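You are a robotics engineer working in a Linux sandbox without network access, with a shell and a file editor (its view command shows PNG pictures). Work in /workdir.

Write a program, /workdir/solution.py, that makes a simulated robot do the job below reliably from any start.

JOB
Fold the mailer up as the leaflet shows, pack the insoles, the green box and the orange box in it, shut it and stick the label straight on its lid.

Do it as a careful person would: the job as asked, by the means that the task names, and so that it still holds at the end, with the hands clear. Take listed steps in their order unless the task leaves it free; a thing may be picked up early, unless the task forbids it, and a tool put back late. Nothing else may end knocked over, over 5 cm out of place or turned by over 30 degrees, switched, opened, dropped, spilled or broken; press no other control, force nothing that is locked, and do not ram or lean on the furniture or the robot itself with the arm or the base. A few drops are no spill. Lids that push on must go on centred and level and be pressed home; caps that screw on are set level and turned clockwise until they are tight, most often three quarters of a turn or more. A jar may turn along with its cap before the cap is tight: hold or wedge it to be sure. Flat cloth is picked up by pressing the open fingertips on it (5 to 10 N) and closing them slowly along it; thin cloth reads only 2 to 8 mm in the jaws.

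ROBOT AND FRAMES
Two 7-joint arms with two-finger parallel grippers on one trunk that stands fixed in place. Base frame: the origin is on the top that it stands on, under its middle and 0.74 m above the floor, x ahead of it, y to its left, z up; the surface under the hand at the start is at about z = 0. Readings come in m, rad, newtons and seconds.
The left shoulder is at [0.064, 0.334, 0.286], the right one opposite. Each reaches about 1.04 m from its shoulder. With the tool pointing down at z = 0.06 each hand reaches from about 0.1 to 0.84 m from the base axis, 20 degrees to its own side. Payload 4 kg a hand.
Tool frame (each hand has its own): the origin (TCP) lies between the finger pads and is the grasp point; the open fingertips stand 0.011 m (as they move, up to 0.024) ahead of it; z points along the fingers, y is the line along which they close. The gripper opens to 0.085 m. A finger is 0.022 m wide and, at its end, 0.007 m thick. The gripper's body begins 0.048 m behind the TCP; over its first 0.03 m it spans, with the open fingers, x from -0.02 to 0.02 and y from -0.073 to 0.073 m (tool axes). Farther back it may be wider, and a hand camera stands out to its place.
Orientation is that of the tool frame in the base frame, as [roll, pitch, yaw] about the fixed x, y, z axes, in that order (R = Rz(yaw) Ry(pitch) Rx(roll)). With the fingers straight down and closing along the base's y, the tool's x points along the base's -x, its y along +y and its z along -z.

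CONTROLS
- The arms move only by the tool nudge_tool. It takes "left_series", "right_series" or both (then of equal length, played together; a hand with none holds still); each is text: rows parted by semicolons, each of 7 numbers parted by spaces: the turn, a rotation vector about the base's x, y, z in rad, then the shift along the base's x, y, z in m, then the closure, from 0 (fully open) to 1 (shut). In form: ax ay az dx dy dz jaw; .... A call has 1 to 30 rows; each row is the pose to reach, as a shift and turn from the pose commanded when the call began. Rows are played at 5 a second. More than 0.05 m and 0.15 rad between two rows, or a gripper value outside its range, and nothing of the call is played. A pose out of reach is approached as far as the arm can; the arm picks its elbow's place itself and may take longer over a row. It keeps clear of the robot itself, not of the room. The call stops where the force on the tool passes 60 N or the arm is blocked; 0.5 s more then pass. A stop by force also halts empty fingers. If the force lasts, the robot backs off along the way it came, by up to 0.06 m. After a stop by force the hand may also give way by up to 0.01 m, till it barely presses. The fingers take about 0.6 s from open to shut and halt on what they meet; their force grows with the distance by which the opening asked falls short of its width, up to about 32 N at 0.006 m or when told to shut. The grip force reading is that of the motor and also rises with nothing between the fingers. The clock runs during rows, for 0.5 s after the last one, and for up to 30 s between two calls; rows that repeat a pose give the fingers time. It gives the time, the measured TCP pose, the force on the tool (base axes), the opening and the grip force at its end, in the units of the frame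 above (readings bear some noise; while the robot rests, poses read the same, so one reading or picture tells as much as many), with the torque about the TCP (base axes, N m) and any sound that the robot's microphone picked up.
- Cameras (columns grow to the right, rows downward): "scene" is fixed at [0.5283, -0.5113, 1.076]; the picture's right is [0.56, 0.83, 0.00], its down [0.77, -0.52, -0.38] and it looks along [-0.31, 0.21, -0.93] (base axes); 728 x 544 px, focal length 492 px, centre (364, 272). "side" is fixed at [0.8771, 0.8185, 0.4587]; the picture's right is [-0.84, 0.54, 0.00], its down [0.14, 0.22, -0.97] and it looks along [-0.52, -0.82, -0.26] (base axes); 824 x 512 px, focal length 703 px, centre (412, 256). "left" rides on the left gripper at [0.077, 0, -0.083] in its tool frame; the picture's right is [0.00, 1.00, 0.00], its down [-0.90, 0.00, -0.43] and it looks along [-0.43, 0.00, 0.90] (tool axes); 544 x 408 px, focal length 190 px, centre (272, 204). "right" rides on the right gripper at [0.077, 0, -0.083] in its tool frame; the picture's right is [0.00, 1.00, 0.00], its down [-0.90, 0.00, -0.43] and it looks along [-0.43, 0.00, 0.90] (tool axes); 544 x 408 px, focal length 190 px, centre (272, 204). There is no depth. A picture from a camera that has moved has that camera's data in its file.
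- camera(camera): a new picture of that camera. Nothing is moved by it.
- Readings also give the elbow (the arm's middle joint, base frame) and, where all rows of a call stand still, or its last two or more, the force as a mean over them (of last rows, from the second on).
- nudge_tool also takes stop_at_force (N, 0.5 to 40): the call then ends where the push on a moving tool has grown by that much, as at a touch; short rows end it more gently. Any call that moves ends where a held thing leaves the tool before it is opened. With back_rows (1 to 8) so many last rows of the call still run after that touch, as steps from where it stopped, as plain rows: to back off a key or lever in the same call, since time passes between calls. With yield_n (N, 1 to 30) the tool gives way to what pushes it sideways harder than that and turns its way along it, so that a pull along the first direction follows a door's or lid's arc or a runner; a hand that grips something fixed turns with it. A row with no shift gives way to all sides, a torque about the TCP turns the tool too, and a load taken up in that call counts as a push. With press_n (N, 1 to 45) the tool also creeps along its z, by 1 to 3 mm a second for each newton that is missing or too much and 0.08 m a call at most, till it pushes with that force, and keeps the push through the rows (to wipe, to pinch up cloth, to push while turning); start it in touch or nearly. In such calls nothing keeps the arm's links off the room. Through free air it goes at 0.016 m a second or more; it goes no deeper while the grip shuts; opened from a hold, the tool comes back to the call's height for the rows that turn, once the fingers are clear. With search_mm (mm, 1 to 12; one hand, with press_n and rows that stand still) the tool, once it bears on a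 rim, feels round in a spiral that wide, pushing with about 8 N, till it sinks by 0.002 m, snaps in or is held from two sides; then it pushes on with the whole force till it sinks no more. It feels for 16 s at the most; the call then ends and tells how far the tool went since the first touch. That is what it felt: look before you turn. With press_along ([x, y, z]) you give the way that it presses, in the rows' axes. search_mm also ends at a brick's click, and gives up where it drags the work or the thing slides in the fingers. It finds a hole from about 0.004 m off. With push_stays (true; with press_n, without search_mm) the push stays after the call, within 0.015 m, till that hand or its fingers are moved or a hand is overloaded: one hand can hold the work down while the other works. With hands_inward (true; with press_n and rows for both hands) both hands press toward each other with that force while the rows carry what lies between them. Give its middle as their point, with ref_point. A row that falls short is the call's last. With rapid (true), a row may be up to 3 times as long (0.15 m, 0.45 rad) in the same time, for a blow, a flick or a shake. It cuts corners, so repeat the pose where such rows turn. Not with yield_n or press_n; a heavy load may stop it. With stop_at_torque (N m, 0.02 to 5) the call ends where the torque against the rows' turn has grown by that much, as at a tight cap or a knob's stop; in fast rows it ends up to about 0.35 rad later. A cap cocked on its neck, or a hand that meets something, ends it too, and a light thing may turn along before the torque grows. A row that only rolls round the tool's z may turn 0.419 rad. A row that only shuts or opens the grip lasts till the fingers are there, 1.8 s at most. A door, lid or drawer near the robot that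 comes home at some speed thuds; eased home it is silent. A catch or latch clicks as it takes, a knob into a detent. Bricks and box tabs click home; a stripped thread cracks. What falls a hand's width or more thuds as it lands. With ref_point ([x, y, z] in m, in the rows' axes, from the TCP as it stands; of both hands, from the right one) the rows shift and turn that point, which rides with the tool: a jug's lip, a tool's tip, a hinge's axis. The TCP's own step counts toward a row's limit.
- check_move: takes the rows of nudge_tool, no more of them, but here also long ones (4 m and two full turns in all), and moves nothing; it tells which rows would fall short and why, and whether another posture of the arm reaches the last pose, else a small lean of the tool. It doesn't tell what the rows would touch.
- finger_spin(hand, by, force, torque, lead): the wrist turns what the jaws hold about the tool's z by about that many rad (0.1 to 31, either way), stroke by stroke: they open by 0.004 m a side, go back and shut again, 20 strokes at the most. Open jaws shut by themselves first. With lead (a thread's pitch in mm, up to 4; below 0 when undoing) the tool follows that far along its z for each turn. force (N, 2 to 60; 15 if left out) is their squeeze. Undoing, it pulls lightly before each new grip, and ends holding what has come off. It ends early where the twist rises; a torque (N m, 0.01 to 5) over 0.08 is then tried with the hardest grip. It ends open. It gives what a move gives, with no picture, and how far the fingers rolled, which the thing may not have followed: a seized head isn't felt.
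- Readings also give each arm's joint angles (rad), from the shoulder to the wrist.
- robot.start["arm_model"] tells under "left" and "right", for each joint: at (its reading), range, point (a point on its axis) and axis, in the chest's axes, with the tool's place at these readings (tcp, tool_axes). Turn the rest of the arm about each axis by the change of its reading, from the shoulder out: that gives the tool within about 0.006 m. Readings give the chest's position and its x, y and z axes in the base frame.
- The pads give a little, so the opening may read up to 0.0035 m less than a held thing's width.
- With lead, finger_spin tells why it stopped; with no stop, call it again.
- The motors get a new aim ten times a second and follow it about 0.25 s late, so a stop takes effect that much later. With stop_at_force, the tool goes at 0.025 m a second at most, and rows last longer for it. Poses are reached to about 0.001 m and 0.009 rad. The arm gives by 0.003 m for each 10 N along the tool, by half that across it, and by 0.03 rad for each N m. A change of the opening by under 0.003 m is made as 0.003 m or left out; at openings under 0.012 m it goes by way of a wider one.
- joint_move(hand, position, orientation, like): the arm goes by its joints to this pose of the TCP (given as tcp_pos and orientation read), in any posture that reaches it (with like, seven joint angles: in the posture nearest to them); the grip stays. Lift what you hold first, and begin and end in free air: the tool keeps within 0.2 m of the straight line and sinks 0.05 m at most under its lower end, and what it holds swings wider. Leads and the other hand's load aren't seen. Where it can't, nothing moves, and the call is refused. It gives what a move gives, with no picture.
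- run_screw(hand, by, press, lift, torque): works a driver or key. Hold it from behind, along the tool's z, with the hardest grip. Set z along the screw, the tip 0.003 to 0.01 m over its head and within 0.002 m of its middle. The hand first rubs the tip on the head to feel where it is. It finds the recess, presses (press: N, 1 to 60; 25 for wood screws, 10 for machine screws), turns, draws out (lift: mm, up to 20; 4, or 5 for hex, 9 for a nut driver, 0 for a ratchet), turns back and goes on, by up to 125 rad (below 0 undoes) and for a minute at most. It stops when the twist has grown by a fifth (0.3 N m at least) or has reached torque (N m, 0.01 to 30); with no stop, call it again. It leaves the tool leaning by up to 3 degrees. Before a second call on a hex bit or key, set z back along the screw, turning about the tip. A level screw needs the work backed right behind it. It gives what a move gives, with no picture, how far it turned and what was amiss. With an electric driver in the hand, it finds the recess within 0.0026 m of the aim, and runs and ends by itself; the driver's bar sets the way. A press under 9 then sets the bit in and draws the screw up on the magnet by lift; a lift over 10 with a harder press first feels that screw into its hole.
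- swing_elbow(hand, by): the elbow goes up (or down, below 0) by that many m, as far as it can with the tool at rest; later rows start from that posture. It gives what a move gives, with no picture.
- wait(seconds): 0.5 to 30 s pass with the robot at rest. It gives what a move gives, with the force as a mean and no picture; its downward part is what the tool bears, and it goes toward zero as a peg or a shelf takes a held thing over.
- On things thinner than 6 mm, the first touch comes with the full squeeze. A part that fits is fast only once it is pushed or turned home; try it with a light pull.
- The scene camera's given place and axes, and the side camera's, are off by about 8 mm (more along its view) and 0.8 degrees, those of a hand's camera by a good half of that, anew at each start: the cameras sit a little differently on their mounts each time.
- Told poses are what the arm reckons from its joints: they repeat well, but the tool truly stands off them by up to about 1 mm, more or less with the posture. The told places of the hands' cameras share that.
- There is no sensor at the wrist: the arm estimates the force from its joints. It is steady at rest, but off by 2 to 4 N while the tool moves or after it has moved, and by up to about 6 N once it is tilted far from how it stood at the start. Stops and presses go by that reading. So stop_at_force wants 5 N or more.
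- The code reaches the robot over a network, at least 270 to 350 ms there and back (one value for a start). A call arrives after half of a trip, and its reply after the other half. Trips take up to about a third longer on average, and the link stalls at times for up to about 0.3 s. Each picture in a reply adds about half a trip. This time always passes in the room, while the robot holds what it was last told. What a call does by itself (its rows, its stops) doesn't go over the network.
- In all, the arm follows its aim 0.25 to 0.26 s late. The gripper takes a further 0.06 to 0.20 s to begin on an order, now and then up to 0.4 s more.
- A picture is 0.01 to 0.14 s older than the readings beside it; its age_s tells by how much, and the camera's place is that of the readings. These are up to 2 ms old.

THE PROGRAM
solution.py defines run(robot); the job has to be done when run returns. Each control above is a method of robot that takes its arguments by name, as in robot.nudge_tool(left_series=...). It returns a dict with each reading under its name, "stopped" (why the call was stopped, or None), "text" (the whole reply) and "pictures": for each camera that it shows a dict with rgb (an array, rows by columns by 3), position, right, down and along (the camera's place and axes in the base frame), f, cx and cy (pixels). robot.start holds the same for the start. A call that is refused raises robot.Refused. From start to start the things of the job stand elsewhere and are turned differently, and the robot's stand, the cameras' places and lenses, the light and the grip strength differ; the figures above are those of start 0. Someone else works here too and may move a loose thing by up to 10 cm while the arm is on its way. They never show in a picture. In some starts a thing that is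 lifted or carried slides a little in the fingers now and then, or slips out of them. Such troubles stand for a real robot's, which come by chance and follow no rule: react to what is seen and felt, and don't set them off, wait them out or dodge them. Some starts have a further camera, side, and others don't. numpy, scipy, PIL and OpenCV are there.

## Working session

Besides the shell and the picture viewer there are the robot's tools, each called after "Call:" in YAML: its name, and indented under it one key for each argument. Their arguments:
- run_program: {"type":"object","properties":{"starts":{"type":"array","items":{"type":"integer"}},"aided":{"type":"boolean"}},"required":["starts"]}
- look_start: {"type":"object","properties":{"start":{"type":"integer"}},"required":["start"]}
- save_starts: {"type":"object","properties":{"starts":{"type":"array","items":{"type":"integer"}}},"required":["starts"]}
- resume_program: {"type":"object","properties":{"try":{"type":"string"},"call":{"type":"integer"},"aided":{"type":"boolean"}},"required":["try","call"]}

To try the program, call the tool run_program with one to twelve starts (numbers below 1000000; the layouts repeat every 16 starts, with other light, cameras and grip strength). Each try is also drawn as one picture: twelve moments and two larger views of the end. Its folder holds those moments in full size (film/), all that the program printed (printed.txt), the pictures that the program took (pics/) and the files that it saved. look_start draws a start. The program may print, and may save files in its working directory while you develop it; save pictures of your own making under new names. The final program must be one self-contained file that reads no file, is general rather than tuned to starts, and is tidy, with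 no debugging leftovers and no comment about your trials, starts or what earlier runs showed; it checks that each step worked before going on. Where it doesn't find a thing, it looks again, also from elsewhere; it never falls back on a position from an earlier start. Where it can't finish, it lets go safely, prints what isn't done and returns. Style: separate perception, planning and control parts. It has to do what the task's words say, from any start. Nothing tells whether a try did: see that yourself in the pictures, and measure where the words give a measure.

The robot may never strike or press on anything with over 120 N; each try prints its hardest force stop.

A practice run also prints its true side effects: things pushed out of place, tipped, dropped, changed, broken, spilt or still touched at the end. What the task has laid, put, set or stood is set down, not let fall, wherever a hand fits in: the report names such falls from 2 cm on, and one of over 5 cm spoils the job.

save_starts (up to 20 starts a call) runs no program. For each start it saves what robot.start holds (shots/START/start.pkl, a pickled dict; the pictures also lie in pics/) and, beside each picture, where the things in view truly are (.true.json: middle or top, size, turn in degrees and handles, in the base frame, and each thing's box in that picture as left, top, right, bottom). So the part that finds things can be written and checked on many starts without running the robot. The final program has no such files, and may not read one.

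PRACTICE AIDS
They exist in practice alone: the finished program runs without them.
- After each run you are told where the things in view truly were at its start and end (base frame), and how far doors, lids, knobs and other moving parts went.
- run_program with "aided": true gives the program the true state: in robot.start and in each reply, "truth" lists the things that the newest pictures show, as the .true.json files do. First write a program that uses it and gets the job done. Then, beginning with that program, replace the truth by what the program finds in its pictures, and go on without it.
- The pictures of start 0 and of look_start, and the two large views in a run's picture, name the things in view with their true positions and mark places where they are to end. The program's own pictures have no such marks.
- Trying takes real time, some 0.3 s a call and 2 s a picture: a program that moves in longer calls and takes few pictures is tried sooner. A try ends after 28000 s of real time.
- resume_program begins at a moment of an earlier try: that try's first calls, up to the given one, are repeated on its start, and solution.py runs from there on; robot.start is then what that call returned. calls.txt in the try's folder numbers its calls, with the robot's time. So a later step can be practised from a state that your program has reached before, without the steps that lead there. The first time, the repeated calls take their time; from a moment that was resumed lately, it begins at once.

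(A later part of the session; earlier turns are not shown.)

View /workdir/v/a.png

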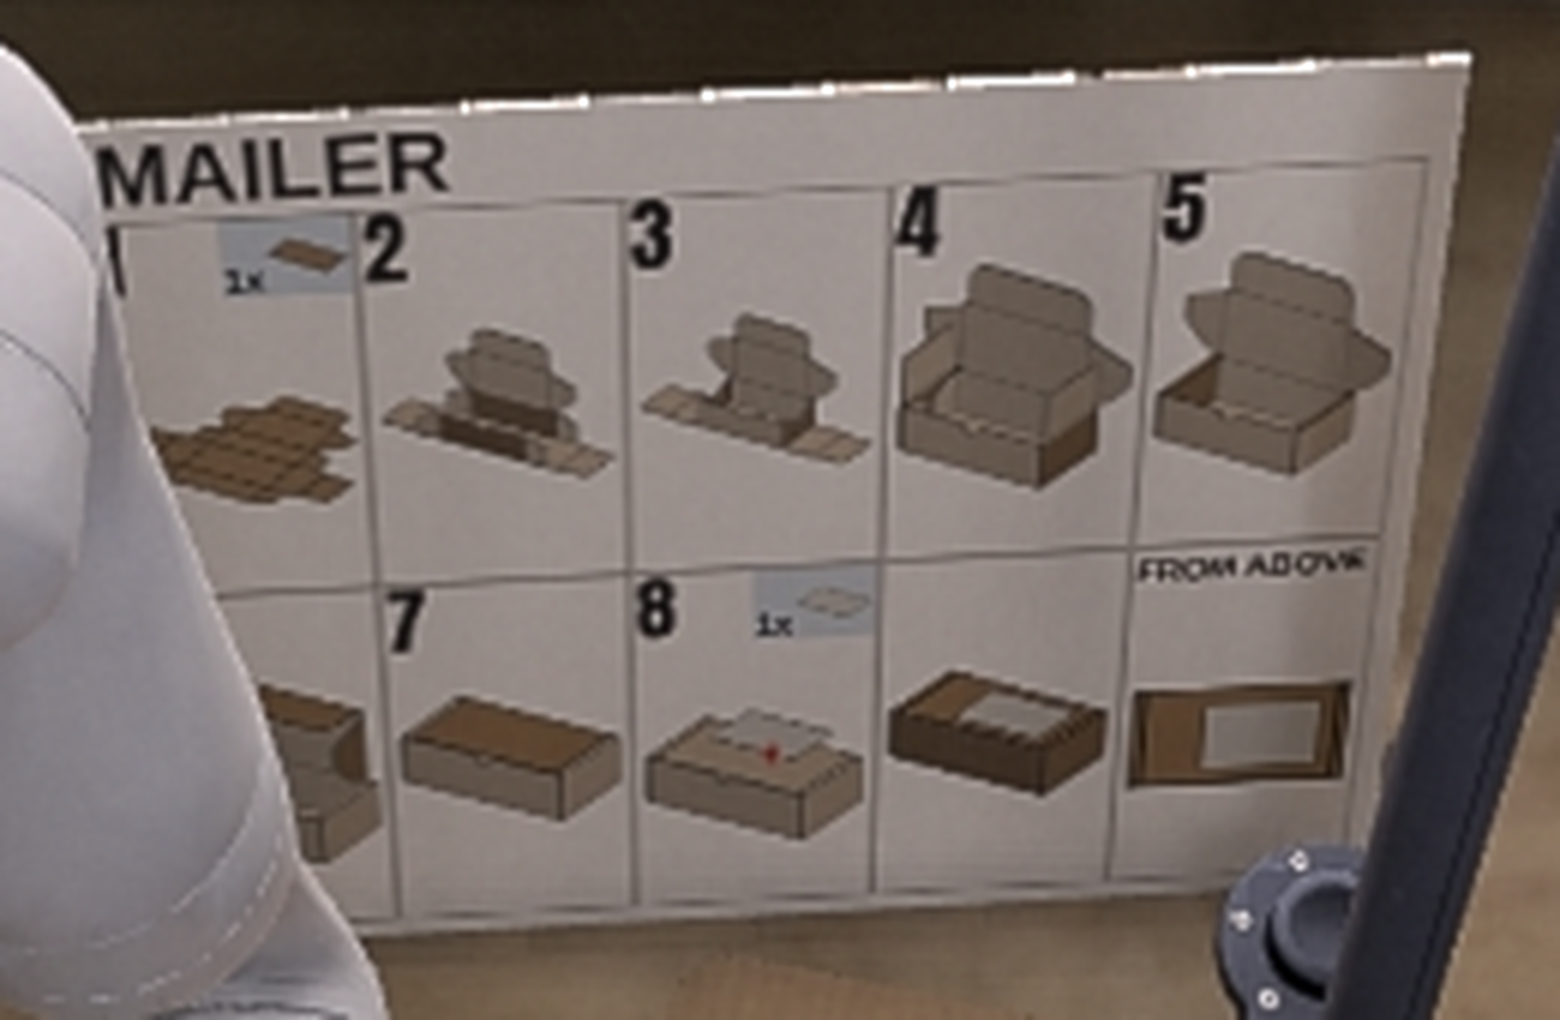

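View /workdir/v/b.png

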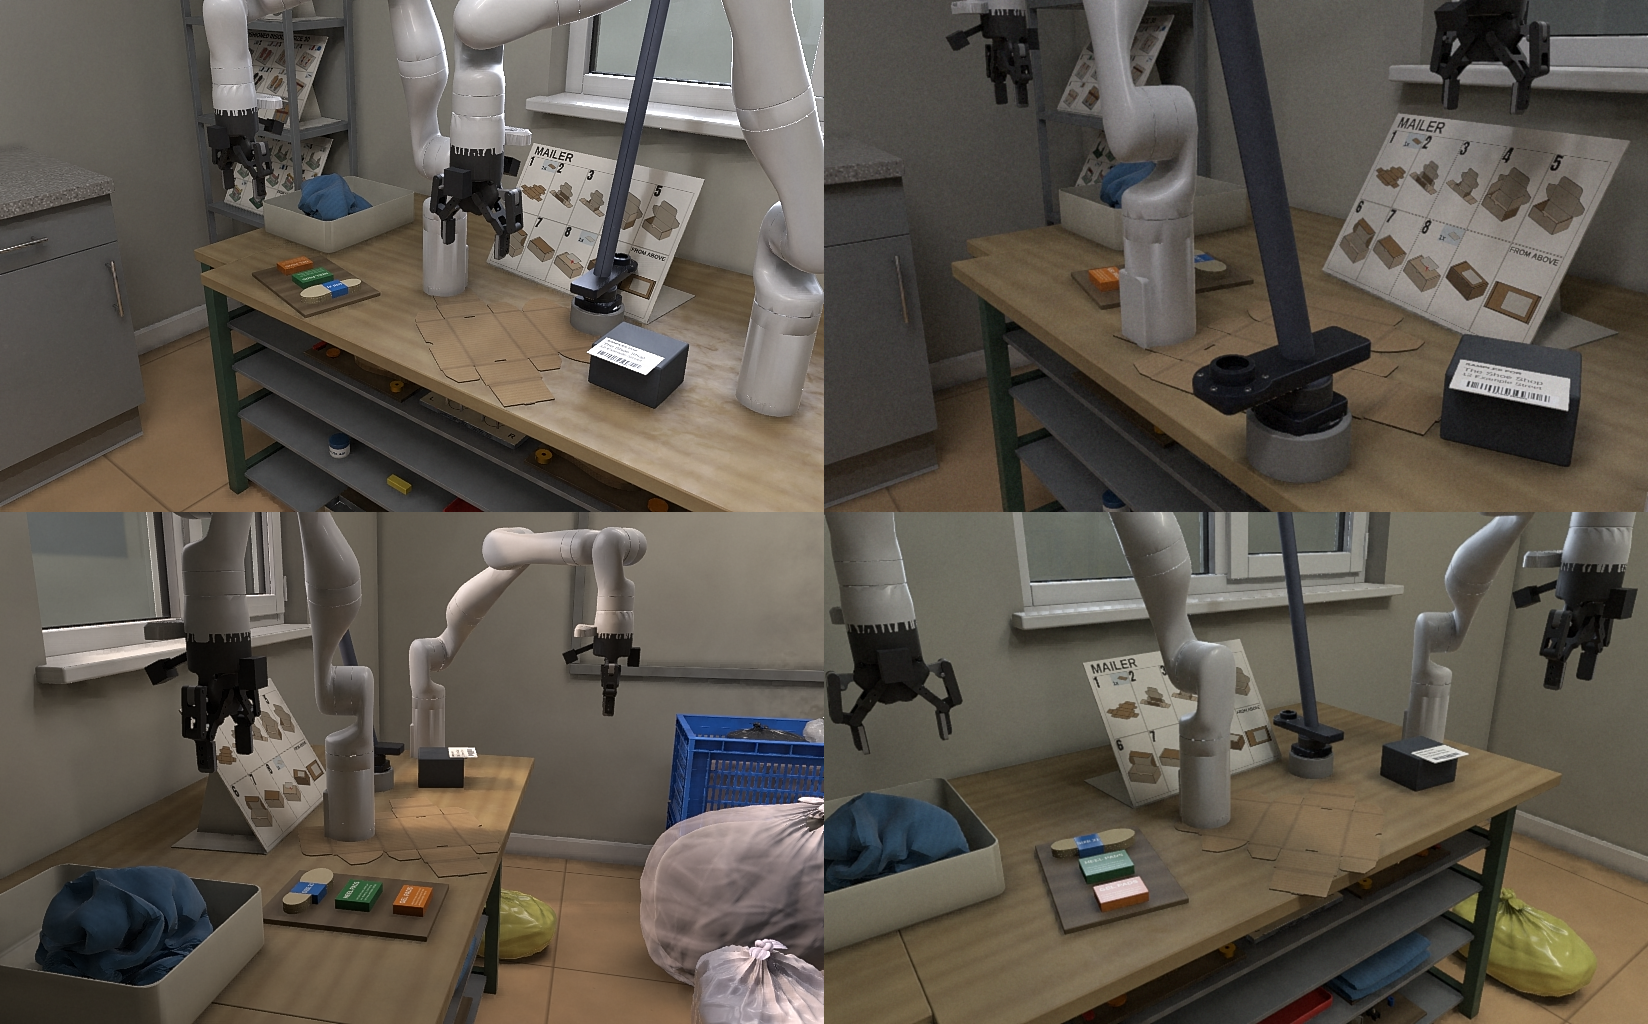

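```bash
mkdir -p /workdir/dev; cd /workdir; cat > dev/lib0.py <<'E'
import numpy as np, json, pickle, time
from scipy.spatial.transform import Rotation as Rot
np.set_printoptions(precision=4, suppress=True, linewidth=200)
def V(*a): return np.array(a, float)
def unit(v): v=np.asarray(v,float); return v/np.linalg.norm(v)
def Rz(a): return Rot.from_rotvec([0,0,a]).as_matrix()
def Ry(a): return Rot.from_rotvec([0,a,0]).as_matrix()
def Rx(a): return Rot.from_rotvec([a,0,0]).as_matrix()
rad=np.radians
DOWN=np.diag([-1.,1,-1])
def frame(z,x):
    z=unit(z); x=np.asarray(x,float); x=unit(x-z*(x@z)); return np.c_[x,np.cross(z,x),z]
class Rig:
    def __init__(s,robot):
        s.r=robot; s.last=robot.start; s.cmd={}; s.truth={}
        for h in('left','right'):
            s.cmd[h]=[*s.pose(h), float(np.clip(1-s.last[h+'_width']/0.085,0,1))]
        s.note(robot.start)
    def note(s,rep):
        for t in (rep.get('truth') or {}).get('things',[]) if isinstance(rep.get('truth'),dict) else (rep.get('truth') or []):
            s.truth[t['name']]=dict(t,t=rep.get('t'))
    def pose(s,h): return np.array(s.last[h+'_tcp_pos'],float), Rot.from_euler('xyz',s.last[h+'_orientation']).as_matrix()
    def force(s,h): return np.array(s.last[h+'_force'])
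    def play(s,paths,**kw):
        n=max(len(p) for p in paths.values())
        paths={h:list(p)+[p[-1]]*(n-len(p)) for h,p in paths.items()}
        for i in range(0,n,30):
            a={}
            for h,p in paths.items():
                p0,R0,_=s.cmd[h]
                a[h+'_series']='; '.join(' '.join('%.5f'%v for v in [*Rot.from_matrix(R@R0.T).as_rotvec(),*(q-p0),j]) for q,R,j in p[i:i+30])
            rep=s.r.nudge_tool(**a,**kw); s.last=rep; s.note(rep)
            for h,p in paths.items():
                s.cmd[h]=list(p[i:i+30][-1])
                if rep['stopped'] or 'press_n' in kw: s.cmd[h][:2]=s.pose(h)
            if rep['stopped']:
                print('STOP',rep['stopped']); return rep
        return rep
    def go(s,step=0.045,turn=0.14,left=None,right=None,**kw):
        W={h:(w if isinstance(w,list) else [w]) for h,w in(('left',left),('right',right)) if w is not None}
        n=max(len(w) for w in W.values()); cur={h:list(s.cmd[h]) for h in W}; P={h:[] for h in W}
        for i in range(n):
            T={h:[c if t is None else t for c,t in zip(cur[h],list(w[min(i,len(w)-1)])+[None]*3)] for h,w in W.items()}
            rv={h:Rot.from_matrix(T[h][1]@cur[h][1].T).as_rotvec() for h in W}
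            k=max(1,*[int(np.ceil(max(np.linalg.norm(T[h][0]-cur[h][0])/step,np.linalg.norm(rv[h])/turn))) for h in W])
            for h in W:
                for j in range(1,k+1):
                    u=j/k; P[h].append((cur[h][0]+u*(T[h][0]-cur[h][0]),Rot.from_rotvec(rv[h]*u).as_matrix()@cur[h][1],cur[h][2]+u*(T[h][2]-cur[h][2])))
            cur=T
        return s.play(P,**kw)
    def cam(s,c):
        rep=s.r.camera(camera=c); s.note(rep); return rep
    def show(s,tag=''):
        L=s.last
        print(tag,'t',L['t'],*[f"| {h[0]} p{np.array(L[h+'_tcp_pos'])} err{(np.array(L[h+'_tcp_pos'])-s.cmd[h][0])*1000} F{L[h+'_force']} w{L[h+'_width']}" for h in('left','right')])
E
cat > dev/e1.py <<'E'
def run(robot):
    g=Rig(robot)
    print(type(robot.start.get('truth')), dir(robot))
    t0=time.time()
    R=Ry(rad(25.4))@DOWN
    print(R@V(-.43,0,.9))
    rep=g.go(left=(V(0.30,-0.2,0.16),R,0.0)); print(rep['text']); print(list(rep), list(rep['pictures']),time.time()-t0)
    out=[]
    for p in [V(0.18,-0.22,0.2),V(0.22,-0.1,0.03),V(0.22,-0.2,0.03),V(0.13,-0.16,0.03),V(0.07,-0.2,0.03)]:
        rep=g.go(left=(p,R,0.0)); g.show()
        rep=g.cam('left'); out.append(rep['pictures']['left']); print(time.time()-t0)
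    print(rep['text'],list(rep))
    pickle.dump((out,g.truth),open('e1.pkl','wb'))
    g.go(left=[(V(0.22,-0.2,0.06),R,1.0),(V(0.221,-0.22,0.04),DOWN,1.0)]); g.show()
    rep=g.go(left=(V(0.221,-0.22,0.01),),step=0.002,stop_at_force=8); print(rep['text']); g.show()
    p=g.cmd['left'][0]
    for d in (0.001,0.002,0.003):
        rep=g.go(left=(p-V(0,0,d),)); g.show()
    p=g.cmd['left'][0]
    rep=g.go(left=(p+V(-0.0,-0.05,0),),step=0.01); g.show(); g.cam('scene'); print(g.truth['mailer'])
    rep=g.go(left=(p+V(0.0,0.14,0),),step=0.01); g.show(); g.cam('scene'); print(g.truth['mailer'])
    g.go(left=(g.cmd['left'][0]+V(0,0,0.1),))
    print(time.time()-t0)
E
cat dev/lib0.py dev/e1.py > solution.py
```

```text
(no output)
```

Call:
run_program:
  starts: [0]
  aided: true

```text
start 0: the program ran to its end; ended at 30 s after 21 calls; force stops 0; side effects: none; picture: runs/002_start0/film.png
truly, at the start (base frame, m): mailer middle [0.221, -0.22, 0.002], turned 96.0 degrees; insoles middle [0.16, -0.588, 0.017], turned -103.0 degrees; mailer inside top [0.217, -0.221, 0.003], turned 96.0 degrees; green box middle [0.081, -0.571, 0.017], turned -103.0 degrees; orange box middle [-0.002, -0.552, 0.017], turned -103.0 degrees; label middle [0.225, 0.164, 0.075], turned 73.0 degrees; work t-shirt middle [-0.052, -0.832, 0.048], its own corners (two of the hem, then the upper outer ends) [[-0.061, -0.738, 0.008], [-0.033, -0.842, 0.006], [-0.181, -0.751, 0.016], [0.007, -0.763, 0.005]], the middle of its top edge [-0.085, -0.942, 0.008], 12% lying open; mailer right front ear middle [0.288, -0.102, 0.002], turned to -0.0 degrees (shut 90.0, open 0.0); laundry tub middle [-0.075, -0.84, 0.043], turned -180.0 degrees; mailer right inner wall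 middle [0.202, -0.03, 0.002], turned to -0.0 degrees (shut 90.0, open 0.0); mailer right wall top middle [0.206, -0.063, 0.002], turned to -0.0 degrees (shut 90.0, open 0.0); mailer right outer wall middle [0.209, -0.097, 0.002], turned to -0.0 degrees (shut 90.0, open 0.0); mailer front wall middle [0.3, -0.212, 0.002], turned to 0.0 degrees (shut 90.0, open 0.0); label feeder middle [0.178, 0.179, 0.038], turned 73.0 degrees; goods board middle [0.086, -0.572, 0.005], turned -103.0 degrees; mailer right back ear middle [0.133, -0.117, 0.002], turned to 0.0 degrees (shut 90.0, open 0.0)
truly, at the end (base frame, m): mailer middle [0.223, -0.154, 0.002], turned 98.0 degrees; insoles middle [0.16, -0.588, 0.017], turned -103.0 degrees; mailer inside top [0.219, -0.155, 0.003], turned 98.0 degrees; green box middle [0.081, -0.571, 0.017], turned -103.0 degrees; orange box middle [-0.002, -0.552, 0.017], turned -103.0 degrees; label middle [0.225, 0.164, 0.075], turned 73.0 degrees; mailer right outer wall middle [0.207, -0.031, 0.002], turned to 0.0 degrees (shut 90.0, open 0.0); mailer right front ear middle [0.286, -0.033, 0.002], turned to 0.0 degrees (shut 90.0, open 0.0); mailer right wall top middle [0.202, 0.002, 0.002], turned to 0.0 degrees (shut 90.0, open 0.0); mailer right back ear middle [0.131, -0.055, 0.002], turned to 0.0 degrees (shut 90.0, open 0.0); mailer front wall middle [0.302, -0.144, 0.002], turned to 0.2 degrees (shut 90.0, open 0.0); mailer back wall middle [0.144, -0.165, 0.002], turned to -0.0 degrees (shut 90.0, open 0.0); mailer right inner wall middle [0.198, 0.035, 0.002], turned to 0.0 degrees (shut 90.0, open 0.0); mailer right lid wing middle [0.054, -0.072, 0.002], turned to 0.0 degrees (shut 90.0, open 0.0); mailer lid middle [0.067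, -0.176, 0.002], turned to 0.0 degrees (shut 90.0, open 0.0); mailer left outer wall middle [0.24, -0.277, 0.002], turned to 0.0 degrees (shut 90.0, open 0.0)
truly, parts that move: mailer right front ear turns from 90 (shut) to 0 (open) degrees: -0 at the start, -0 to -0 on the way, 0 at the end; mailer right inner wall turns from 90 (shut) to 0 (open) degrees: -0 at the start, -0 to -0 on the way, 0 at the end; mailer right wall top turns from 90 (shut) to 0 (open) degrees: -0 at the start, -0 to -0 on the way, 0 at the end; mailer right outer wall turns from 90 (shut) to 0 (open) degrees: -0 at the start, -0 to -0 on the way, 0 at the end; mailer front wall turns from 90 (shut) to 0 (open) degrees: 0 at the start, 0 to 0.2 on the way, 0.2 at the end; mailer right back ear turns from 90 (shut) to 0 (open) degrees: 0 at the start, 0 to 0 on the way, 0 at the end; mailer left front ear turns from 90 (shut) to 0 (open) degrees: -0 at the start, -0 to -0 on the way, 0 at the end; mailer left outer wall turns from 90 (shut) to 0 (open) degrees: -0 at the start, -0 to -0 on the way, 0 at the end
]
 t 14.4 | l p[ 0.2208 -0.2199  0.0405] err[-0.2  0.1  0.5] F[0.6, -0.2, -0.6] w0.0 | r p[ 0.07   -0.8053  0.2597] err[-0.1 -0.1 -0.1] F[0.1, 0.0, -0.1] w0.0853
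STOP stopped in row 10 (left hand): the force on the tool changed by as much as was asked; the commanded pose now lies on the row's line, as far along as the tool got
t: 17.3
left_tcp_pos: [0.2206, -0.2201, 0.0269]
left_orientation: [3.14, 0.0, 3.138]
left_force: [0.0, 0.6, 0.5]
left_ft_torque: [-0.09, -0.12, 0.02]
left_width: 0.0
left_finger_force: 22.2
left_joint angles: [1.33, 0.918, 0.084, 1.363, -0.087, 0.866, 1.923]
left_elbow: [0.1448, 0.006, 0.5408]
right_tcp_pos: [0.0701, -0.8052, 0.2597]
right_orientation: [-3.141, 0.0, -3.142]
right_force: [0.1, 0.0, -0.1]
right_ft_torque: [0.0, -0.01, 0.01]
right_width: 0.0853
right_finger_force: 0.2
right_joint angles: [-1.482, 0.433, 0.108, 1.457, -0.047, 1.253, -1.548]
right_elbow: [0.0701, -0.5069, 0.6679]
left joints allow a turn about the tool's z of: [1.92, -4.887]
chest position: [0.0002, 0.0001, 0.2859]
chest axes: [[1.0, 0.0, 0.0], [0.0, 1.0, 0.0], [0.0, 0.0, 1.0]]
stopped in row 10 (left hand): the force on the tool changed by as much as was asked; the commanded pose now lies on the row's line, as far along as the tool got
 t 17.3 | l p[ 0.2206 -0.2201  0.0269] err[0. 0. 0.] F[0.0, 0.6, 0.5] w0.0 | r p[ 0.0701 -0.8052  0.2597] err[ 0.   0.  -0.1] F[0.1, 0.0, -0.1] w0.0853
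 t 18.3 | l p[ 0.2206 -0.2203  0.0269] err[ 0.  -0.2  1. ] F[0.0, 0.6, 2.2] w0.0 | r p[ 0.07   -0.8052  0.2598] err[-0.1  0.   0. ] F[0.1, 0.0, -0.1] w0.0853
 t 19.4 | l p[ 0.2206 -0.2203  0.0268] err[ 0.  -0.2  1.9] F[-0.3, 1.3, 4.1] w0.0 | r p[ 0.07   -0.8052  0.2598] err[-0.1  0.   0. ] F[0.1, 0.0, -0.1] w0.0853
 t 20.4 | l p[ 0.2206 -0.2203  0.0268] err[ 0.  -0.2  2.9] F[-0.4, 2.0, 5.8] w0.0 | r p[ 0.0701 -0.8052  0.2598] err[0. 0. 0.] F[0.1, 0.0, -0.1] w0.0853
 t 22.4 | l p[ 0.2218 -0.2695  0.0269] err[1.2 0.6 3. ] F[1.2, 2.5, 7.8] w0.0 | r p[ 0.0701 -0.8052  0.2598] err[0. 0. 0.] F[0.1, 0.0, -0.1] w0.0853
{'name': 'mailer', 'centre': [0.221, -0.239, 0.002], 'size': [0.186, 0.098, 0.003], 'yaw': 95.0, 'tilt': 0, 'foot_top_z': [0.0, 0.003], 't': None}
 t 27.8 | l p[ 0.2207 -0.0824  0.0269] err[ 0.1 -2.3  3. ] F[0.4, -3.1, 6.8] w0.0 | r p[ 0.0701 -0.8052  0.2597] err[ 0.   0.  -0.1] F[0.1, 0.0, -0.1] w0.0853
{'name': 'mailer', 'centre': [0.223, -0.155, 0.002], 'size': [0.186, 0.098, 0.003], 'yaw': 98.0, 'tilt': 0, 'foot_top_z': [0.0, 0.003], 't': None}
50.90224528312683
```

```bash
cd /workdir; ls -R runs/002_start0 | head -70; head -c 3000 runs/002_start0/printed.txt; cat runs/002_start0/calls.txt | cut -c1-200
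```

```text
runs/002_start0:
calls.txt
e1.pkl
film
film.png
pics
printed.txt
solution.py

runs/002_start0/film:
00_0s.png
01_6s.png
02_6s.png
03_11s.png
04_17s.png
05_22s.png
06_22s.png
07_23s.png
08_28s.png
09_28s.png
10_28s.png
11_30s.png

runs/002_start0/pics:
000_left.json
000_left.png
000_right.json
000_right.png
000_scene.json
000_scene.png
000_side.json
000_side.png
003_left.json
003_left.png
006_left.json
006_left.png
008_left.json
008_left.png
010_left.json
010_left.png
013_left.json
013_left.png
022_scene.json
022_scene.png
025_scene.json
025_scene.png
<class 'list'> ['Refused', '__class__', '__delattr__', '__dict__', '__dir__', '__doc__', '__eq__', '__firstlineno__', '__format__', '__ge__', '__getattr__', '__getattribute__', '__getstate__', '__gt__', '__hash__', '__init__', '__init_subclass__', '__le__', '__lt__', '__module__', '__ne__', '__new__', '__reduce__', '__reduce_ex__', '__repr__', '__setattr__', '__sizeof__', '__static_attributes__', '__str__', '__subclasshook__', '__weakref__', '_answer', '_n', 'start']
[ 0.0024  0.     -0.9974]
t: 1.9
left_tcp_pos: [0.299, -0.1999, 0.1601]
left_orientation: [3.138, -0.445, 3.138]
left_force: [-0.8, 1.2, 1.5]
left_ft_torque: [-0.29, -0.3, -0.06]
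left_width: 0.0853
left_finger_force: 0.1
left_joint angles: [0.915, 0.97, -0.115, 0.878, -0.271, 1.552, 2.194]
left_elbow: [0.276, 0.0581, 0.5241]
right_tcp_pos: [0.0701, -0.8052, 0.2599]
right_orientation: [-3.141, 0.0, -3.142]
right_force: [0.0, -0.1, -0.1]
right_ft_torque: [0.04, -0.02, 0.01]
right_width: 0.0853
right_finger_force: 0.1
right_joint angles: [-1.482, 0.431, 0.106, 1.459, -0.047, 1.253, -1.548]
right_elbow: [0.0699, -0.5069, 0.668]
left joints allow a turn about the tool's z of: [1.222, -5.585]
chest position: [0.0002, 0.0001, 0.2859]
chest axes: [[1.0, 0.0, 0.0], [0.0, 1.0, 0.0], [0.0, 0.0, 1.0]]
['stopped', 'text', 't', 'left_tcp_pos', 'left_orientation', 'left_force', 'left_ft_torque', 'left_width', 'left_finger_force', 'left_joint angles', 'left_elbow', 'right_tcp_pos', 'right_orientation', 'right_force', 'right_ft_torque', 'right_width', 'right_finger_force', 'right_joint angles', 'right_elbow', "left joints allow a turn about the tool's z of", 'chest position', 'chest axes', 'truth', 'pictures'] [] 1.548168420791626
 t 3.4 | l p[ 0.1793 -0.2198  0.1998] err[-0.7  0.2 -0.2] F[-1.3, 1.0, 0.3] w0.0853 | r p[ 0.07   -0.8052  0.2597] err[-0.1  0.  -0.1] F[0.0, -0.1, -0.1] w0.0853
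4.0778892040252686
 t 5.8 | l p[ 0.2198 -0.0999  0.0302] err[-0.2  0.1  0.2] F[-0.1, -0.5, -0.2] w0.0853 | r p[ 0.07   -0.8053  0.2597] err[-0.1 -0.1 -0.1] F[0.1, -0.1, -0.1] w0.0853
7.26544976234436
 t 7.7 | l p[ 0.2198 -0.2004  0.03  ] err[-0.2 -0.4  0. ] F[-0.5, 0.7, 1.6] w0.0853 | r p[ 0.07   -0.8052  0.2599] err[-0.1  0.   0.1] F[0.0, -0.1, 0.0] w0.0853
9.648067474365234
 t 9.6 | l p[ 0.1301 -0.1601  0.0304] err[ 0.1 -0.1  0.4] F[-0.7, 0.3, 0.8] w0.0853 | r p[ 0.07   -0.8053  0.2597] err[-0.1 -0.1 -0.1] F[0.0, 0.0, 0.0] w0.0853
12.095617771148682
 t 11.4 | l p[ 0.0702 -0.2002  0.0297] err[ 0.2 -0.2 -0.3] F[-0.4, 1.2, 0.9] w0.0853 | r p[ 0.07   -0.8052  0.2598] err[-0.1  0.   0. ] F[0.0, 0.0, 0.0] w0.0853
14.828454732894897
taken ['stopped', 'text', 'taken', 'truth', 'pictures']
 t 14.4 | l p[ 0.2208 -0.2199  0.0405] err[-0.2  0.1  0.5] F[0.6, -0.2, -0.6] w0.0 | r p[ 0.07   -0.8053  0.2597] err[-0.1 -0.1 -0.1] F[0.1, 0.0, -0.1] w0.0853
STOP stopped in row 10 (left hand): the force on the tool changed by as much as was asked; the commanded pose now lies on the row's line, as far along as the tool got
t: 17.3
lef1 1.9 s nudge_tool
2 3.4 s nudge_tool
3 3.7 s camera
4 5.8 s nudge_tool
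5 6.1 s camera
6 7.7 s nudge_tool
7 8.1 s camera
8 9.6 s nudge_tool
9 10.0 s camera
10 11.4 s nudge_tool
11 11.7 s camera
12 14.4 s nudge_tool
13 17.3 s nudge_tool
14 18.3 s nudge_tool
15 19.4 s nudge_tool
16 20.4 s nudge_tool
17 22.4 s nudge_tool
18 22.8 s camera
19 27.8 s nudge_tool
20 28.1 s camera
21 29.7 s nudge_tool
```

View /workdir/runs/002_start0/film.png

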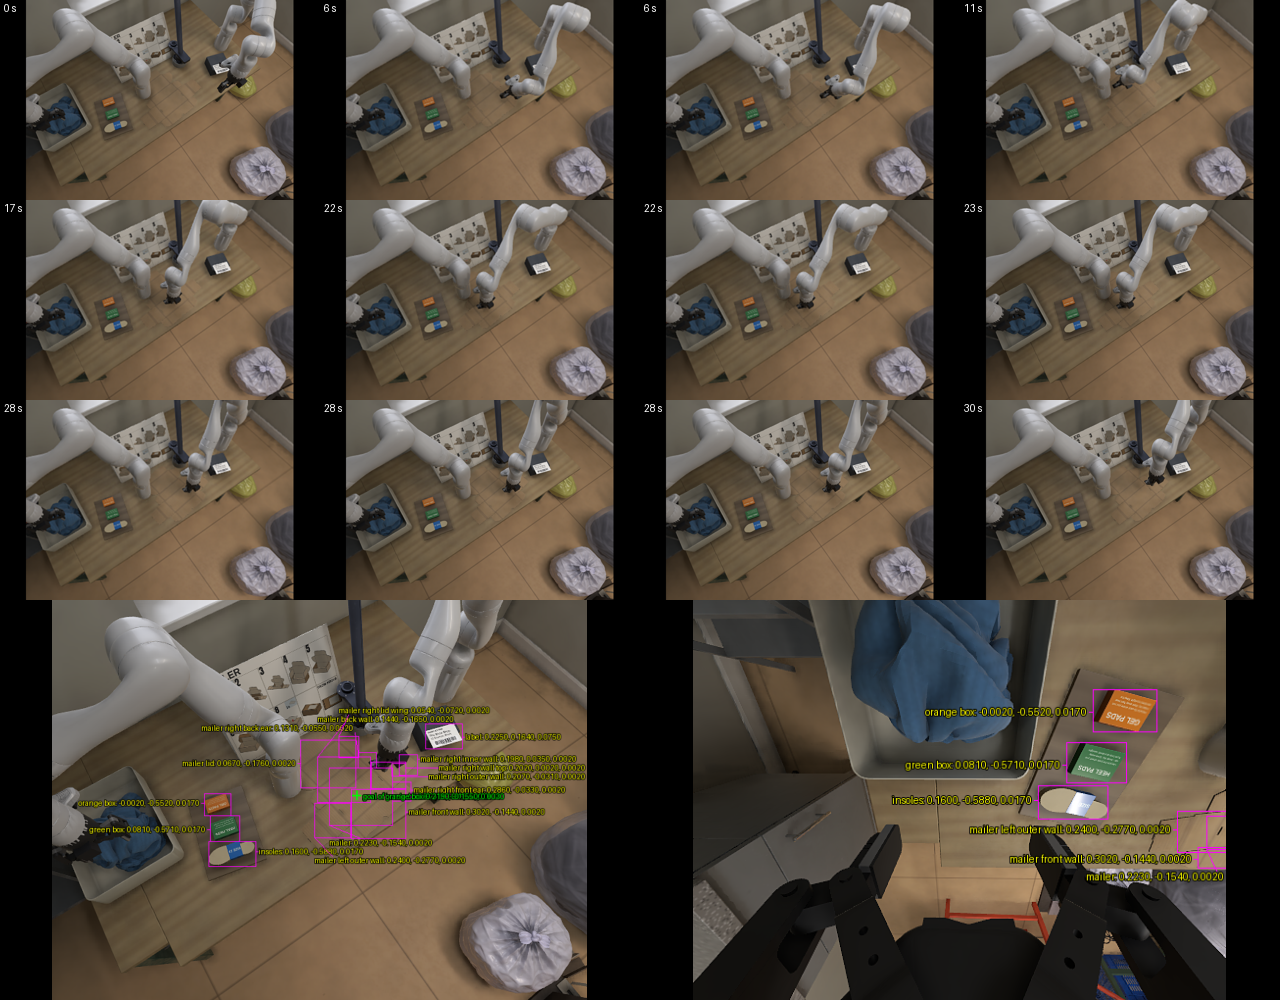

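```bash
cd /workdir; cat > dev/vis.py <<'E'
import numpy as np, cv2, json
def load(png):
    d=json.load(open(png[:-4]+'.json')); d={k:np.array(v) if isinstance(v,list) else v for k,v in d.items()}
    d['rgb']=cv2.imread(png)[:,:,::-1].copy(); return d
def proj(p,X):
    d=np.asarray(X,float)-p['position']; z=d@p['along']
    return np.stack([p['cx']+p['f']*(d@p['right'])/z,p['cy']+p['f']*(d@p['down'])/z],-1)
def ortho(p,c,yaw,xr,yr,res,z=0.003):
    xs=np.arange(xr[0],xr[1],res); ys=np.arange(yr[1],yr[0],-res); X,Y=np.meshgrid(xs,ys)
    W=np.stack([c[0]+X*np.cos(yaw)-Y*np.sin(yaw),c[1]+X*np.sin(yaw)+Y*np.cos(yaw),X*0+z],-1)
    uv=proj(p,W).astype(np.float32)-0.5
    return cv2.remap(p['rgb'],uv[...,0],uv[...,1],cv2.INTER_CUBIC)
E
cat > t2.py <<'E'
import sys,pickle; sys.path.insert(0,'dev')
from vis import *
out,T=pickle.load(open('runs/002_start0/e1.pkl','rb'))
ims=[]
for i,(xr,yr) in ((1,((-0.02,0.24),(-0.12,0.13))),(4,((-0.06,0.2),(0.03,0.28)))):
    res=0.00033
    im=ortho(out[i],(0.221,-0.22),np.radians(96),xr,yr,res)
    im=np.clip((im.astype(float)-im.mean((0,1)))*2.5+140,0,255).astype(np.uint8)
    for x in np.arange(-0.24,0.25,0.02):
        u=int((x-xr[0])/res); cv2.line(im,(u,0),(u,10),(255,0,0)); cv2.putText(im,'%d'%round(x*1000),(u-10,22),0,0.4,(255,0,0))
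        for y in np.arange(-0.12,0.29,0.02): cv2.circle(im,(u,int((yr[1]-y)/res)),1,(255,0,0))
    for y in np.arange(-0.12,0.29,0.02): cv2.putText(im,'%d'%round(y*1000),(0,int((yr[1]-y)/res)+4),0,0.4,(255,0,0))
    ims.append(im[:757])
cv2.imwrite('v/a.png',np.hstack(ims)[:,:,::-1])
E
python3 t2.py
```

```text
(no output)
```

View /workdir/v/a.png

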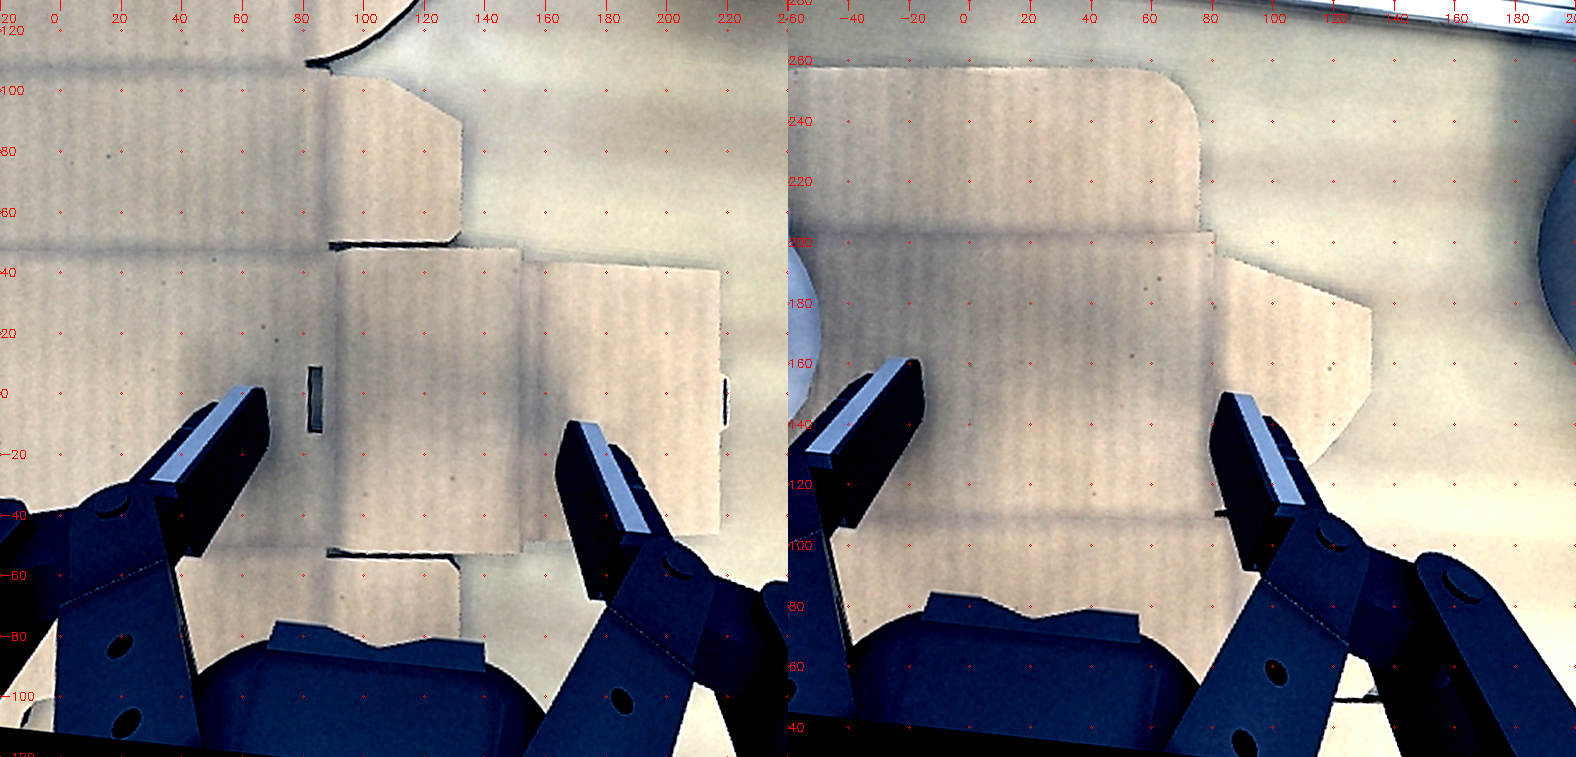

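```bash
cd /workdir; cat >> dev/lib0.py <<'E'
def tipadv(jaw):
    w=0.0854*(1-jaw); y=w/2-0.0057
    return np.sqrt(0.0575**2-y*y)-0.044+0.0108
class Loc:
    def __init__(s,c,yaw): s.c=V(c[0],c[1],0); s.R=Rz(yaw)
    def __call__(s,tip,R,jaw):
        R=s.R@R; return (s.c+s.R@np.asarray(tip,float)-R[:,2]*tipadv(jaw),R,jaw)
def angs(g,*names):
    return {n[7:]:t['now'] for n,t in g.truth.items() if 'now' in t and abs(t['now'])>0.3}, g.truth['mailer']['centre'],g.truth['mailer']['yaw']
E
cat > dev/e2.py <<'E'
def run(robot):
    g=Rig(robot); m=g.truth['mailer']; M=Loc(m['centre'],rad(m['yaw']))
    Rh=frame(V(0.5,0.25,-1),V(-1,0,0))
    Rl=frame(V(0,0,-1),V(0,-1,0))
    p,R,j=M(V(0.02,-0.12,0.15),Rl,0.5)
    g.go(left=[(V(0.36,-0.05,0.22),Rz(1.4)@DOWN,0.5),(p,R,j)]); g.show()
    p,R,j=M(V(-0.08,0.03,0.08),Rh,1.0)
    g.go(right=[(V(0.35,-0.5,0.2),R,1.0),(p,R,j)]); g.show(); print(g.last['right_joint angles'],g.last['left_joint angles'])
    g.go(right=M(V(-0.08,0.03,0.02),Rh,1.0),left=M(V(0.02,-0.13,0.01),Rl,0.5))
    g.go(right=M(V(-0.08,0.03,0.0),Rh,1.0),step=0.002,stop_at_force=6); g.show()
    g.go(right=(g.cmd['right'][0]-V(0,0,0.003),)); g.show()
    g.go(left=M(V(0.02,-0.13,0.0006),Rl,0.5),step=0.003); g.show()
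    g.cam('left'); g.cam('side')
    def arc(a,r):
        a=rad(a); return M(V(0.02,-0.049-r*np.cos(a)-0.011,0.0006+r*np.sin(a)),Rl,0.5)
    for a,r in ((0,0.061),(0,0.06),(0,0.059),(0,0.058),(3,0.058),(6,0.0578),(10,0.0576),(20,0.0572),(30,0.056),(45,0.05)):
        g.go(left=arc(a,r),step=0.002); g.show((a,r)); print(angs(g))
    g.cam('left'); print(angs(g)); g.cam('side')
    g.go(left=arc(25,0.09),step=0.01); print(angs(g)); g.cam('left'); print(angs(g))
E
cat dev/lib0.py dev/e2.py > solution.py
```

```text
(no output)
```

Call:
run_program:
  starts: [14]
  aided: true

```text
start 14: the program ran to its end; ended at 37 s after 22 calls; force stops 0; side effects: none; picture: runs/003_start14/film.png
truly, at the start (base frame, m): mailer middle [0.222, -0.173, 0.002], turned 75.0 degrees; insoles middle [0.076, -0.592, 0.017], turned 94.0 degrees; mailer inside top [0.218, -0.172, 0.003], turned 75.0 degrees; green box middle [0.156, -0.586, 0.017], turned 94.0 degrees; orange box middle [0.241, -0.58, 0.017], turned 94.0 degrees; label middle [0.179, 0.109, 0.075], turned 105.0 degrees; mailer right front ear middle [0.327, -0.086, 0.002], turned to -0.0 degrees (shut 90.0, open 0.0); mailer right inner wall middle [0.272, 0.011, 0.002], turned to -0.0 degrees (shut 90.0, open 0.0); mailer right wall top middle [0.263, -0.021, 0.002], turned to -0.0 degrees (shut 90.0, open 0.0); mailer right outer wall middle [0.255, -0.054, 0.002], turned to -0.0 degrees (shut 90.0, open 0.0); mailer right back ear middle [0.176, -0.046, 0.002], turned to 0.0 degrees (shut 90.0, open 0.0); mailer front wall middle [0.299, -0.194, 0.002], turned to 0.0 degrees (shut 90.0, open 0.0); work t-shirt middle [-0.052, -0.832, 0.048], its own corners (two of the hem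, then the upper outer ends) [[-0.061, -0.738, 0.008], [-0.033, -0.842, 0.006], [-0.181, -0.751, 0.016], [0.007, -0.763, 0.005]], the middle of its top edge [-0.085, -0.942, 0.008], 12% lying open; label feeder middle [0.131, 0.096, 0.038], turned 105.0 degrees; goods board middle [0.151, -0.587, 0.005], turned 94.0 degrees; mailer back wall middle [0.145, -0.153, 0.002], turned to -0.0 degrees (shut 90.0, open 0.0)
truly, at the end (base frame, m): mailer middle [0.222, -0.173, 0.002], turned 75.0 degrees; insoles middle [0.076, -0.592, 0.017], turned 94.0 degrees; mailer inside top [0.218, -0.172, 0.003], turned 75.0 degrees; green box middle [0.156, -0.586, 0.017], turned 94.0 degrees; orange box middle [0.241, -0.58, 0.017], turned 94.0 degrees; label middle [0.179, 0.109, 0.075], turned 105.0 degrees; mailer left outer wall middle [0.19, -0.293, 0.002], turned to -0.0 degrees (shut 90.0, open 0.0); mailer left wall top middle [0.181, -0.326, 0.002], turned to -0.0 degrees (shut 90.0, open 0.0); mailer left front ear middle [0.269, -0.301, 0.002], turned to -0.0 degrees (shut 90.0, open 0.0); mailer left inner wall middle [0.173, -0.358, 0.002], turned to -0.0 degrees (shut 90.0, open 0.0); mailer left back ear middle [0.118, -0.261, 0.002], turned to 0.0 degrees (shut 90.0, open 0.0); mailer front wall middle [0.299, -0.194, 0.002], turned to 0.0 degrees (shut 90.0, open 0.0); mailer back wall middle [0.145, -0.153, 0.002], turned to -0.0 degrees (shut 90.0, open 0.0); mailer right front ear middle [0.327, -0.086, 0.002], turned to -0.0 degrees (shut 90.0, open 0.0); mailer left lid wing middle [0.043, -0.233, 0.002], turned to 0.0 degrees (shut 90.0, open 0.0); mailer right outer wall middle [0.255, -0.054, 0.002], turned to -0.0 degrees (shut 90.0, open 0.0)
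truly, parts that move: mailer right front ear turns from 90 (shut) to 0 (open) degrees: -0 at the start, -0 to -0 on the way, -0 at the end; mailer right inner wall turns from 90 (shut) to 0 (open) degrees: -0 at the start, -0 to -0 on the way, -0 at the end; mailer right wall top turns from 90 (shut) to 0 (open) degrees: -0 at the start, -0 to -0 on the way, -0 at the end; mailer right outer wall turns from 90 (shut) to 0 (open) degrees: -0 at the start, -0 to -0 on the way, -0 at the end; mailer right back ear turns from 90 (shut) to 0 (open) degrees: 0 at the start, 0 to 0 on the way, 0 at the end; mailer front wall turns from 90 (shut) to 0 (open) degrees: 0 at the start, 0 to 0 on the way, 0 at the end; mailer back wall turns from 90 (shut) to 0 (open) degrees: -0 at the start, -0 to -0 on the way, -0 at the end; mailer left front ear turns from 90 (shut) to 0 (open) degrees: -0 at the start, -0 to -0 on the way, -0 at the end
, 0.5, 1.1] w0.042 | r p[ 0.2097 -0.3005  0.1047] err[ 35.0339 -46.5094  86.7364] F[-2.9, -0.2, 0.0] w0.0
(0, 0.061) t 20.2 | l p[ 0.337  -0.183   0.1278] err[ -7.0534   1.9986 105.0707] F[-0.6, 2.0, 0.0] w0.042 | r p[ 0.2098 -0.3004  0.1047] err[ 35.1339 -46.4094  86.7364] F[-3.0, -0.2, 0.0] w0.0
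({}, [0.222, -0.173, 0.002], 75.0)
(0, 0.06) t 21.3 | l p[ 0.3357 -0.1828  0.1278] err[ -7.3875   1.9398 105.0707] F[-0.7, 1.6, -0.4] w0.042 | r p[ 0.2098 -0.3004  0.1047] err[ 35.1339 -46.4094  86.7364] F[-2.9, -0.2, 0.1] w0.0
({}, [0.222, -0.173, 0.002], 75.0)
(0, 0.059) t 22.4 | l p[ 0.3344 -0.1826  0.1278] err[ -7.7216   1.8809 105.0707] F[-0.9, 1.8, -0.1] w0.042 | r p[ 0.2098 -0.3004  0.1047] err[ 35.1339 -46.4094  86.7364] F[-3.0, -0.3, 0.0] w0.0
({}, [0.222, -0.173, 0.002], 75.0)
(0, 0.058) t 23.4 | l p[ 0.3345 -0.1825  0.1279] err[ -6.6556   1.7221 105.1707] F[-0.8, 1.9, -0.1] w0.042 | r p[ 0.2098 -0.3004  0.1047] err[ 35.1339 -46.4094  86.7364] F[-3.0, -0.2, 0.1] w0.0
({}, [0.222, -0.173, 0.002], 75.0)
(3, 0.058) t 24.7 | l p[ 0.3337 -0.1817  0.1304] err[ -7.3788   2.5016 104.6353] F[-0.1, 0.5, 0.0] w0.042 | r p[ 0.2098 -0.3004  0.1047] err[ 35.1339 -46.4094  86.7364] F[-3.0, -0.3, 0.1] w0.0
({}, [0.222, -0.173, 0.002], 75.0)
(6, 0.0578) t 25.9 | l p[ 0.3337 -0.1813  0.1334] err[ -6.9566   2.7884 104.629 ] F[0.0, 2.2, -1.7] w0.042 | r p[ 0.2097 -0.3004  0.1047] err[ 35.0339 -46.4094  86.7364] F[-3.0, -0.3, 0.1] w0.0
({}, [0.222, -0.173, 0.002], 75.0)
(10, 0.0576) t 27.3 | l p[ 0.3329 -0.1817  0.1377] err[ -7.024    2.1921 104.9686] F[0.5, 1.3, -1.3] w0.042 | r p[ 0.2098 -0.3004  0.1047] err[ 35.1339 -46.4094  86.7364] F[-2.9, -0.2, 0.0] w0.0
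({}, [0.222, -0.173, 0.002], 75.0)
(20, 0.0572) t 29.4 | l p[ 0.3293 -0.1808  0.1474] err[ -7.7508   2.3223 105.1072] F[-1.1, 2.5, -2.1] w0.042 | r p[ 0.2097 -0.3004  0.1047] err[ 35.0339 -46.4094  86.7364] F[-3.0, -0.2, 0.1] w0.0
({}, [0.222, -0.173, 0.002], 75.0)
(30, 0.056) t 31.2 | l p[ 0.3245 -0.18    0.1553] err[ -7.4768   1.7627 104.5707] F[0.7, 0.6, -2.3] w0.042 | r p[ 0.2097 -0.3004  0.1047] err[ 35.0339 -46.4094  86.7364] F[-3.0, -0.2, 0.1] w0.0
({}, [0.222, -0.173, 0.002], 75.0)
(45, 0.05) t 33.7 | l p[ 0.3119 -0.176   0.1635] err[ -7.3826   2.3613 105.4154] F[0.9, 1.6, -1.1] w0.042 | r p[ 0.2097 -0.3004  0.1047] err[ 35.0339 -46.4094  86.7364] F[-3.0, -0.2, 0.0] w0.0
({}, [0.222, -0.173, 0.002], 75.0)
({}, [0.222, -0.173, 0.002], 75.0)
({}, [0.222, -0.173, 0.002], 75.0)
({}, [0.222, -0.173, 0.002], 75.0)
```

```bash
cd /workdir; head -12 runs/003_start14/printed.txt | cut -c1-330; ls runs/003_start14/pics/*.png
```

```text
 t 5.0 | l p[ 0.3431 -0.1844  0.1722] err[0.0125 0.3398 0.0707] F[0.0, 1.0, 1.3] w0.042 | r p[ 0.0686 -0.6801  0.3361] err[0. 0. 0.] F[-0.1, -0.2, 0.0] w0.0853
 t 11.0 | l p[ 0.343  -0.1847  0.1721] err[-0.0875  0.0398 -0.0293] F[0.2, 0.6, 1.5] w0.042 | r p[ 0.2066 -0.2995  0.1195] err[ 31.9339 -45.5094  18.5364] F[-2.5, -0.6, -0.1] w0.0
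[-1.358, 0.497, -1.018, 2.527, -0.019, 0.62, -1.531] [1.328, 0.805, 0.552, 1.164, -0.408, 1.279, -0.534]
 t 14.7 | l p[ 0.3455 -0.185   0.1371] err[ -7.2467   2.328  104.9707] F[1.2, 1.4, 0.0] w0.042 | r p[ 0.2087 -0.3007  0.1073] err[ 34.0339 -46.7094  86.3364] F[-2.3, -0.4, -0.2] w0.0
 t 15.8 | l p[ 0.3455 -0.1849  0.1371] err[ -7.2467   2.428  104.9707] F[1.2, 1.4, 0.0] w0.042 | r p[ 0.2098 -0.3004  0.1047] err[ 35.1339 -46.4094  86.7364] F[-2.9, -0.2, 0.0] w0.0
 t 17.4 | l p[ 0.3454 -0.1849  0.1275] err[ -7.3467   2.428  104.7707] F[2.2, 0.5, 1.1] w0.042 | r p[ 0.2097 -0.3005  0.1047] err[ 35.0339 -46.5094  86.7364] F[-2.9, -0.2, 0.0] w0.0
(0, 0.061) t 20.2 | l p[ 0.337  -0.183   0.1278] err[ -7.0534   1.9986 105.0707] F[-0.6, 2.0, 0.0] w0.042 | r p[ 0.2098 -0.3004  0.1047] err[ 35.1339 -46.4094  86.7364] F[-3.0, -0.2, 0.0] w0.0
({}, [0.222, -0.173, 0.002], 75.0)
(0, 0.06) t 21.3 | l p[ 0.3357 -0.1828  0.1278] err[ -7.3875   1.9398 105.0707] F[-0.7, 1.6, -0.4] w0.042 | r p[ 0.2098 -0.3004  0.1047] err[ 35.1339 -46.4094  86.7364] F[-2.9, -0.2, 0.1] w0.0
({}, [0.222, -0.173, 0.002], 75.0)
(0, 0.059) t 22.4 | l p[ 0.3344 -0.1826  0.1278] err[ -7.7216   1.8809 105.0707] F[-0.9, 1.8, -0.1] w0.042 | r p[ 0.2098 -0.3004  0.1047] err[ 35.1339 -46.4094  86.7364] F[-3.0, -0.3, 0.0] w0.0
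({}, [0.222, -0.173, 0.002], 75.0)
runs/003_start14/pics/000_left.png
runs/003_start14/pics/000_right.png
runs/003_start14/pics/000_scene.png
runs/003_start14/pics/000_side.png
runs/003_start14/pics/009_left.png
runs/003_start14/pics/010_side.png
runs/003_start14/pics/023_left.png
runs/003_start14/pics/024_side.png
runs/003_start14/pics/027_left.png
```

View /workdir/runs/003_start14/pics/009_side.png

```text
The path /workdir/runs/003_start14/pics/009_side.png does not exist. Please provide a valid path.
```

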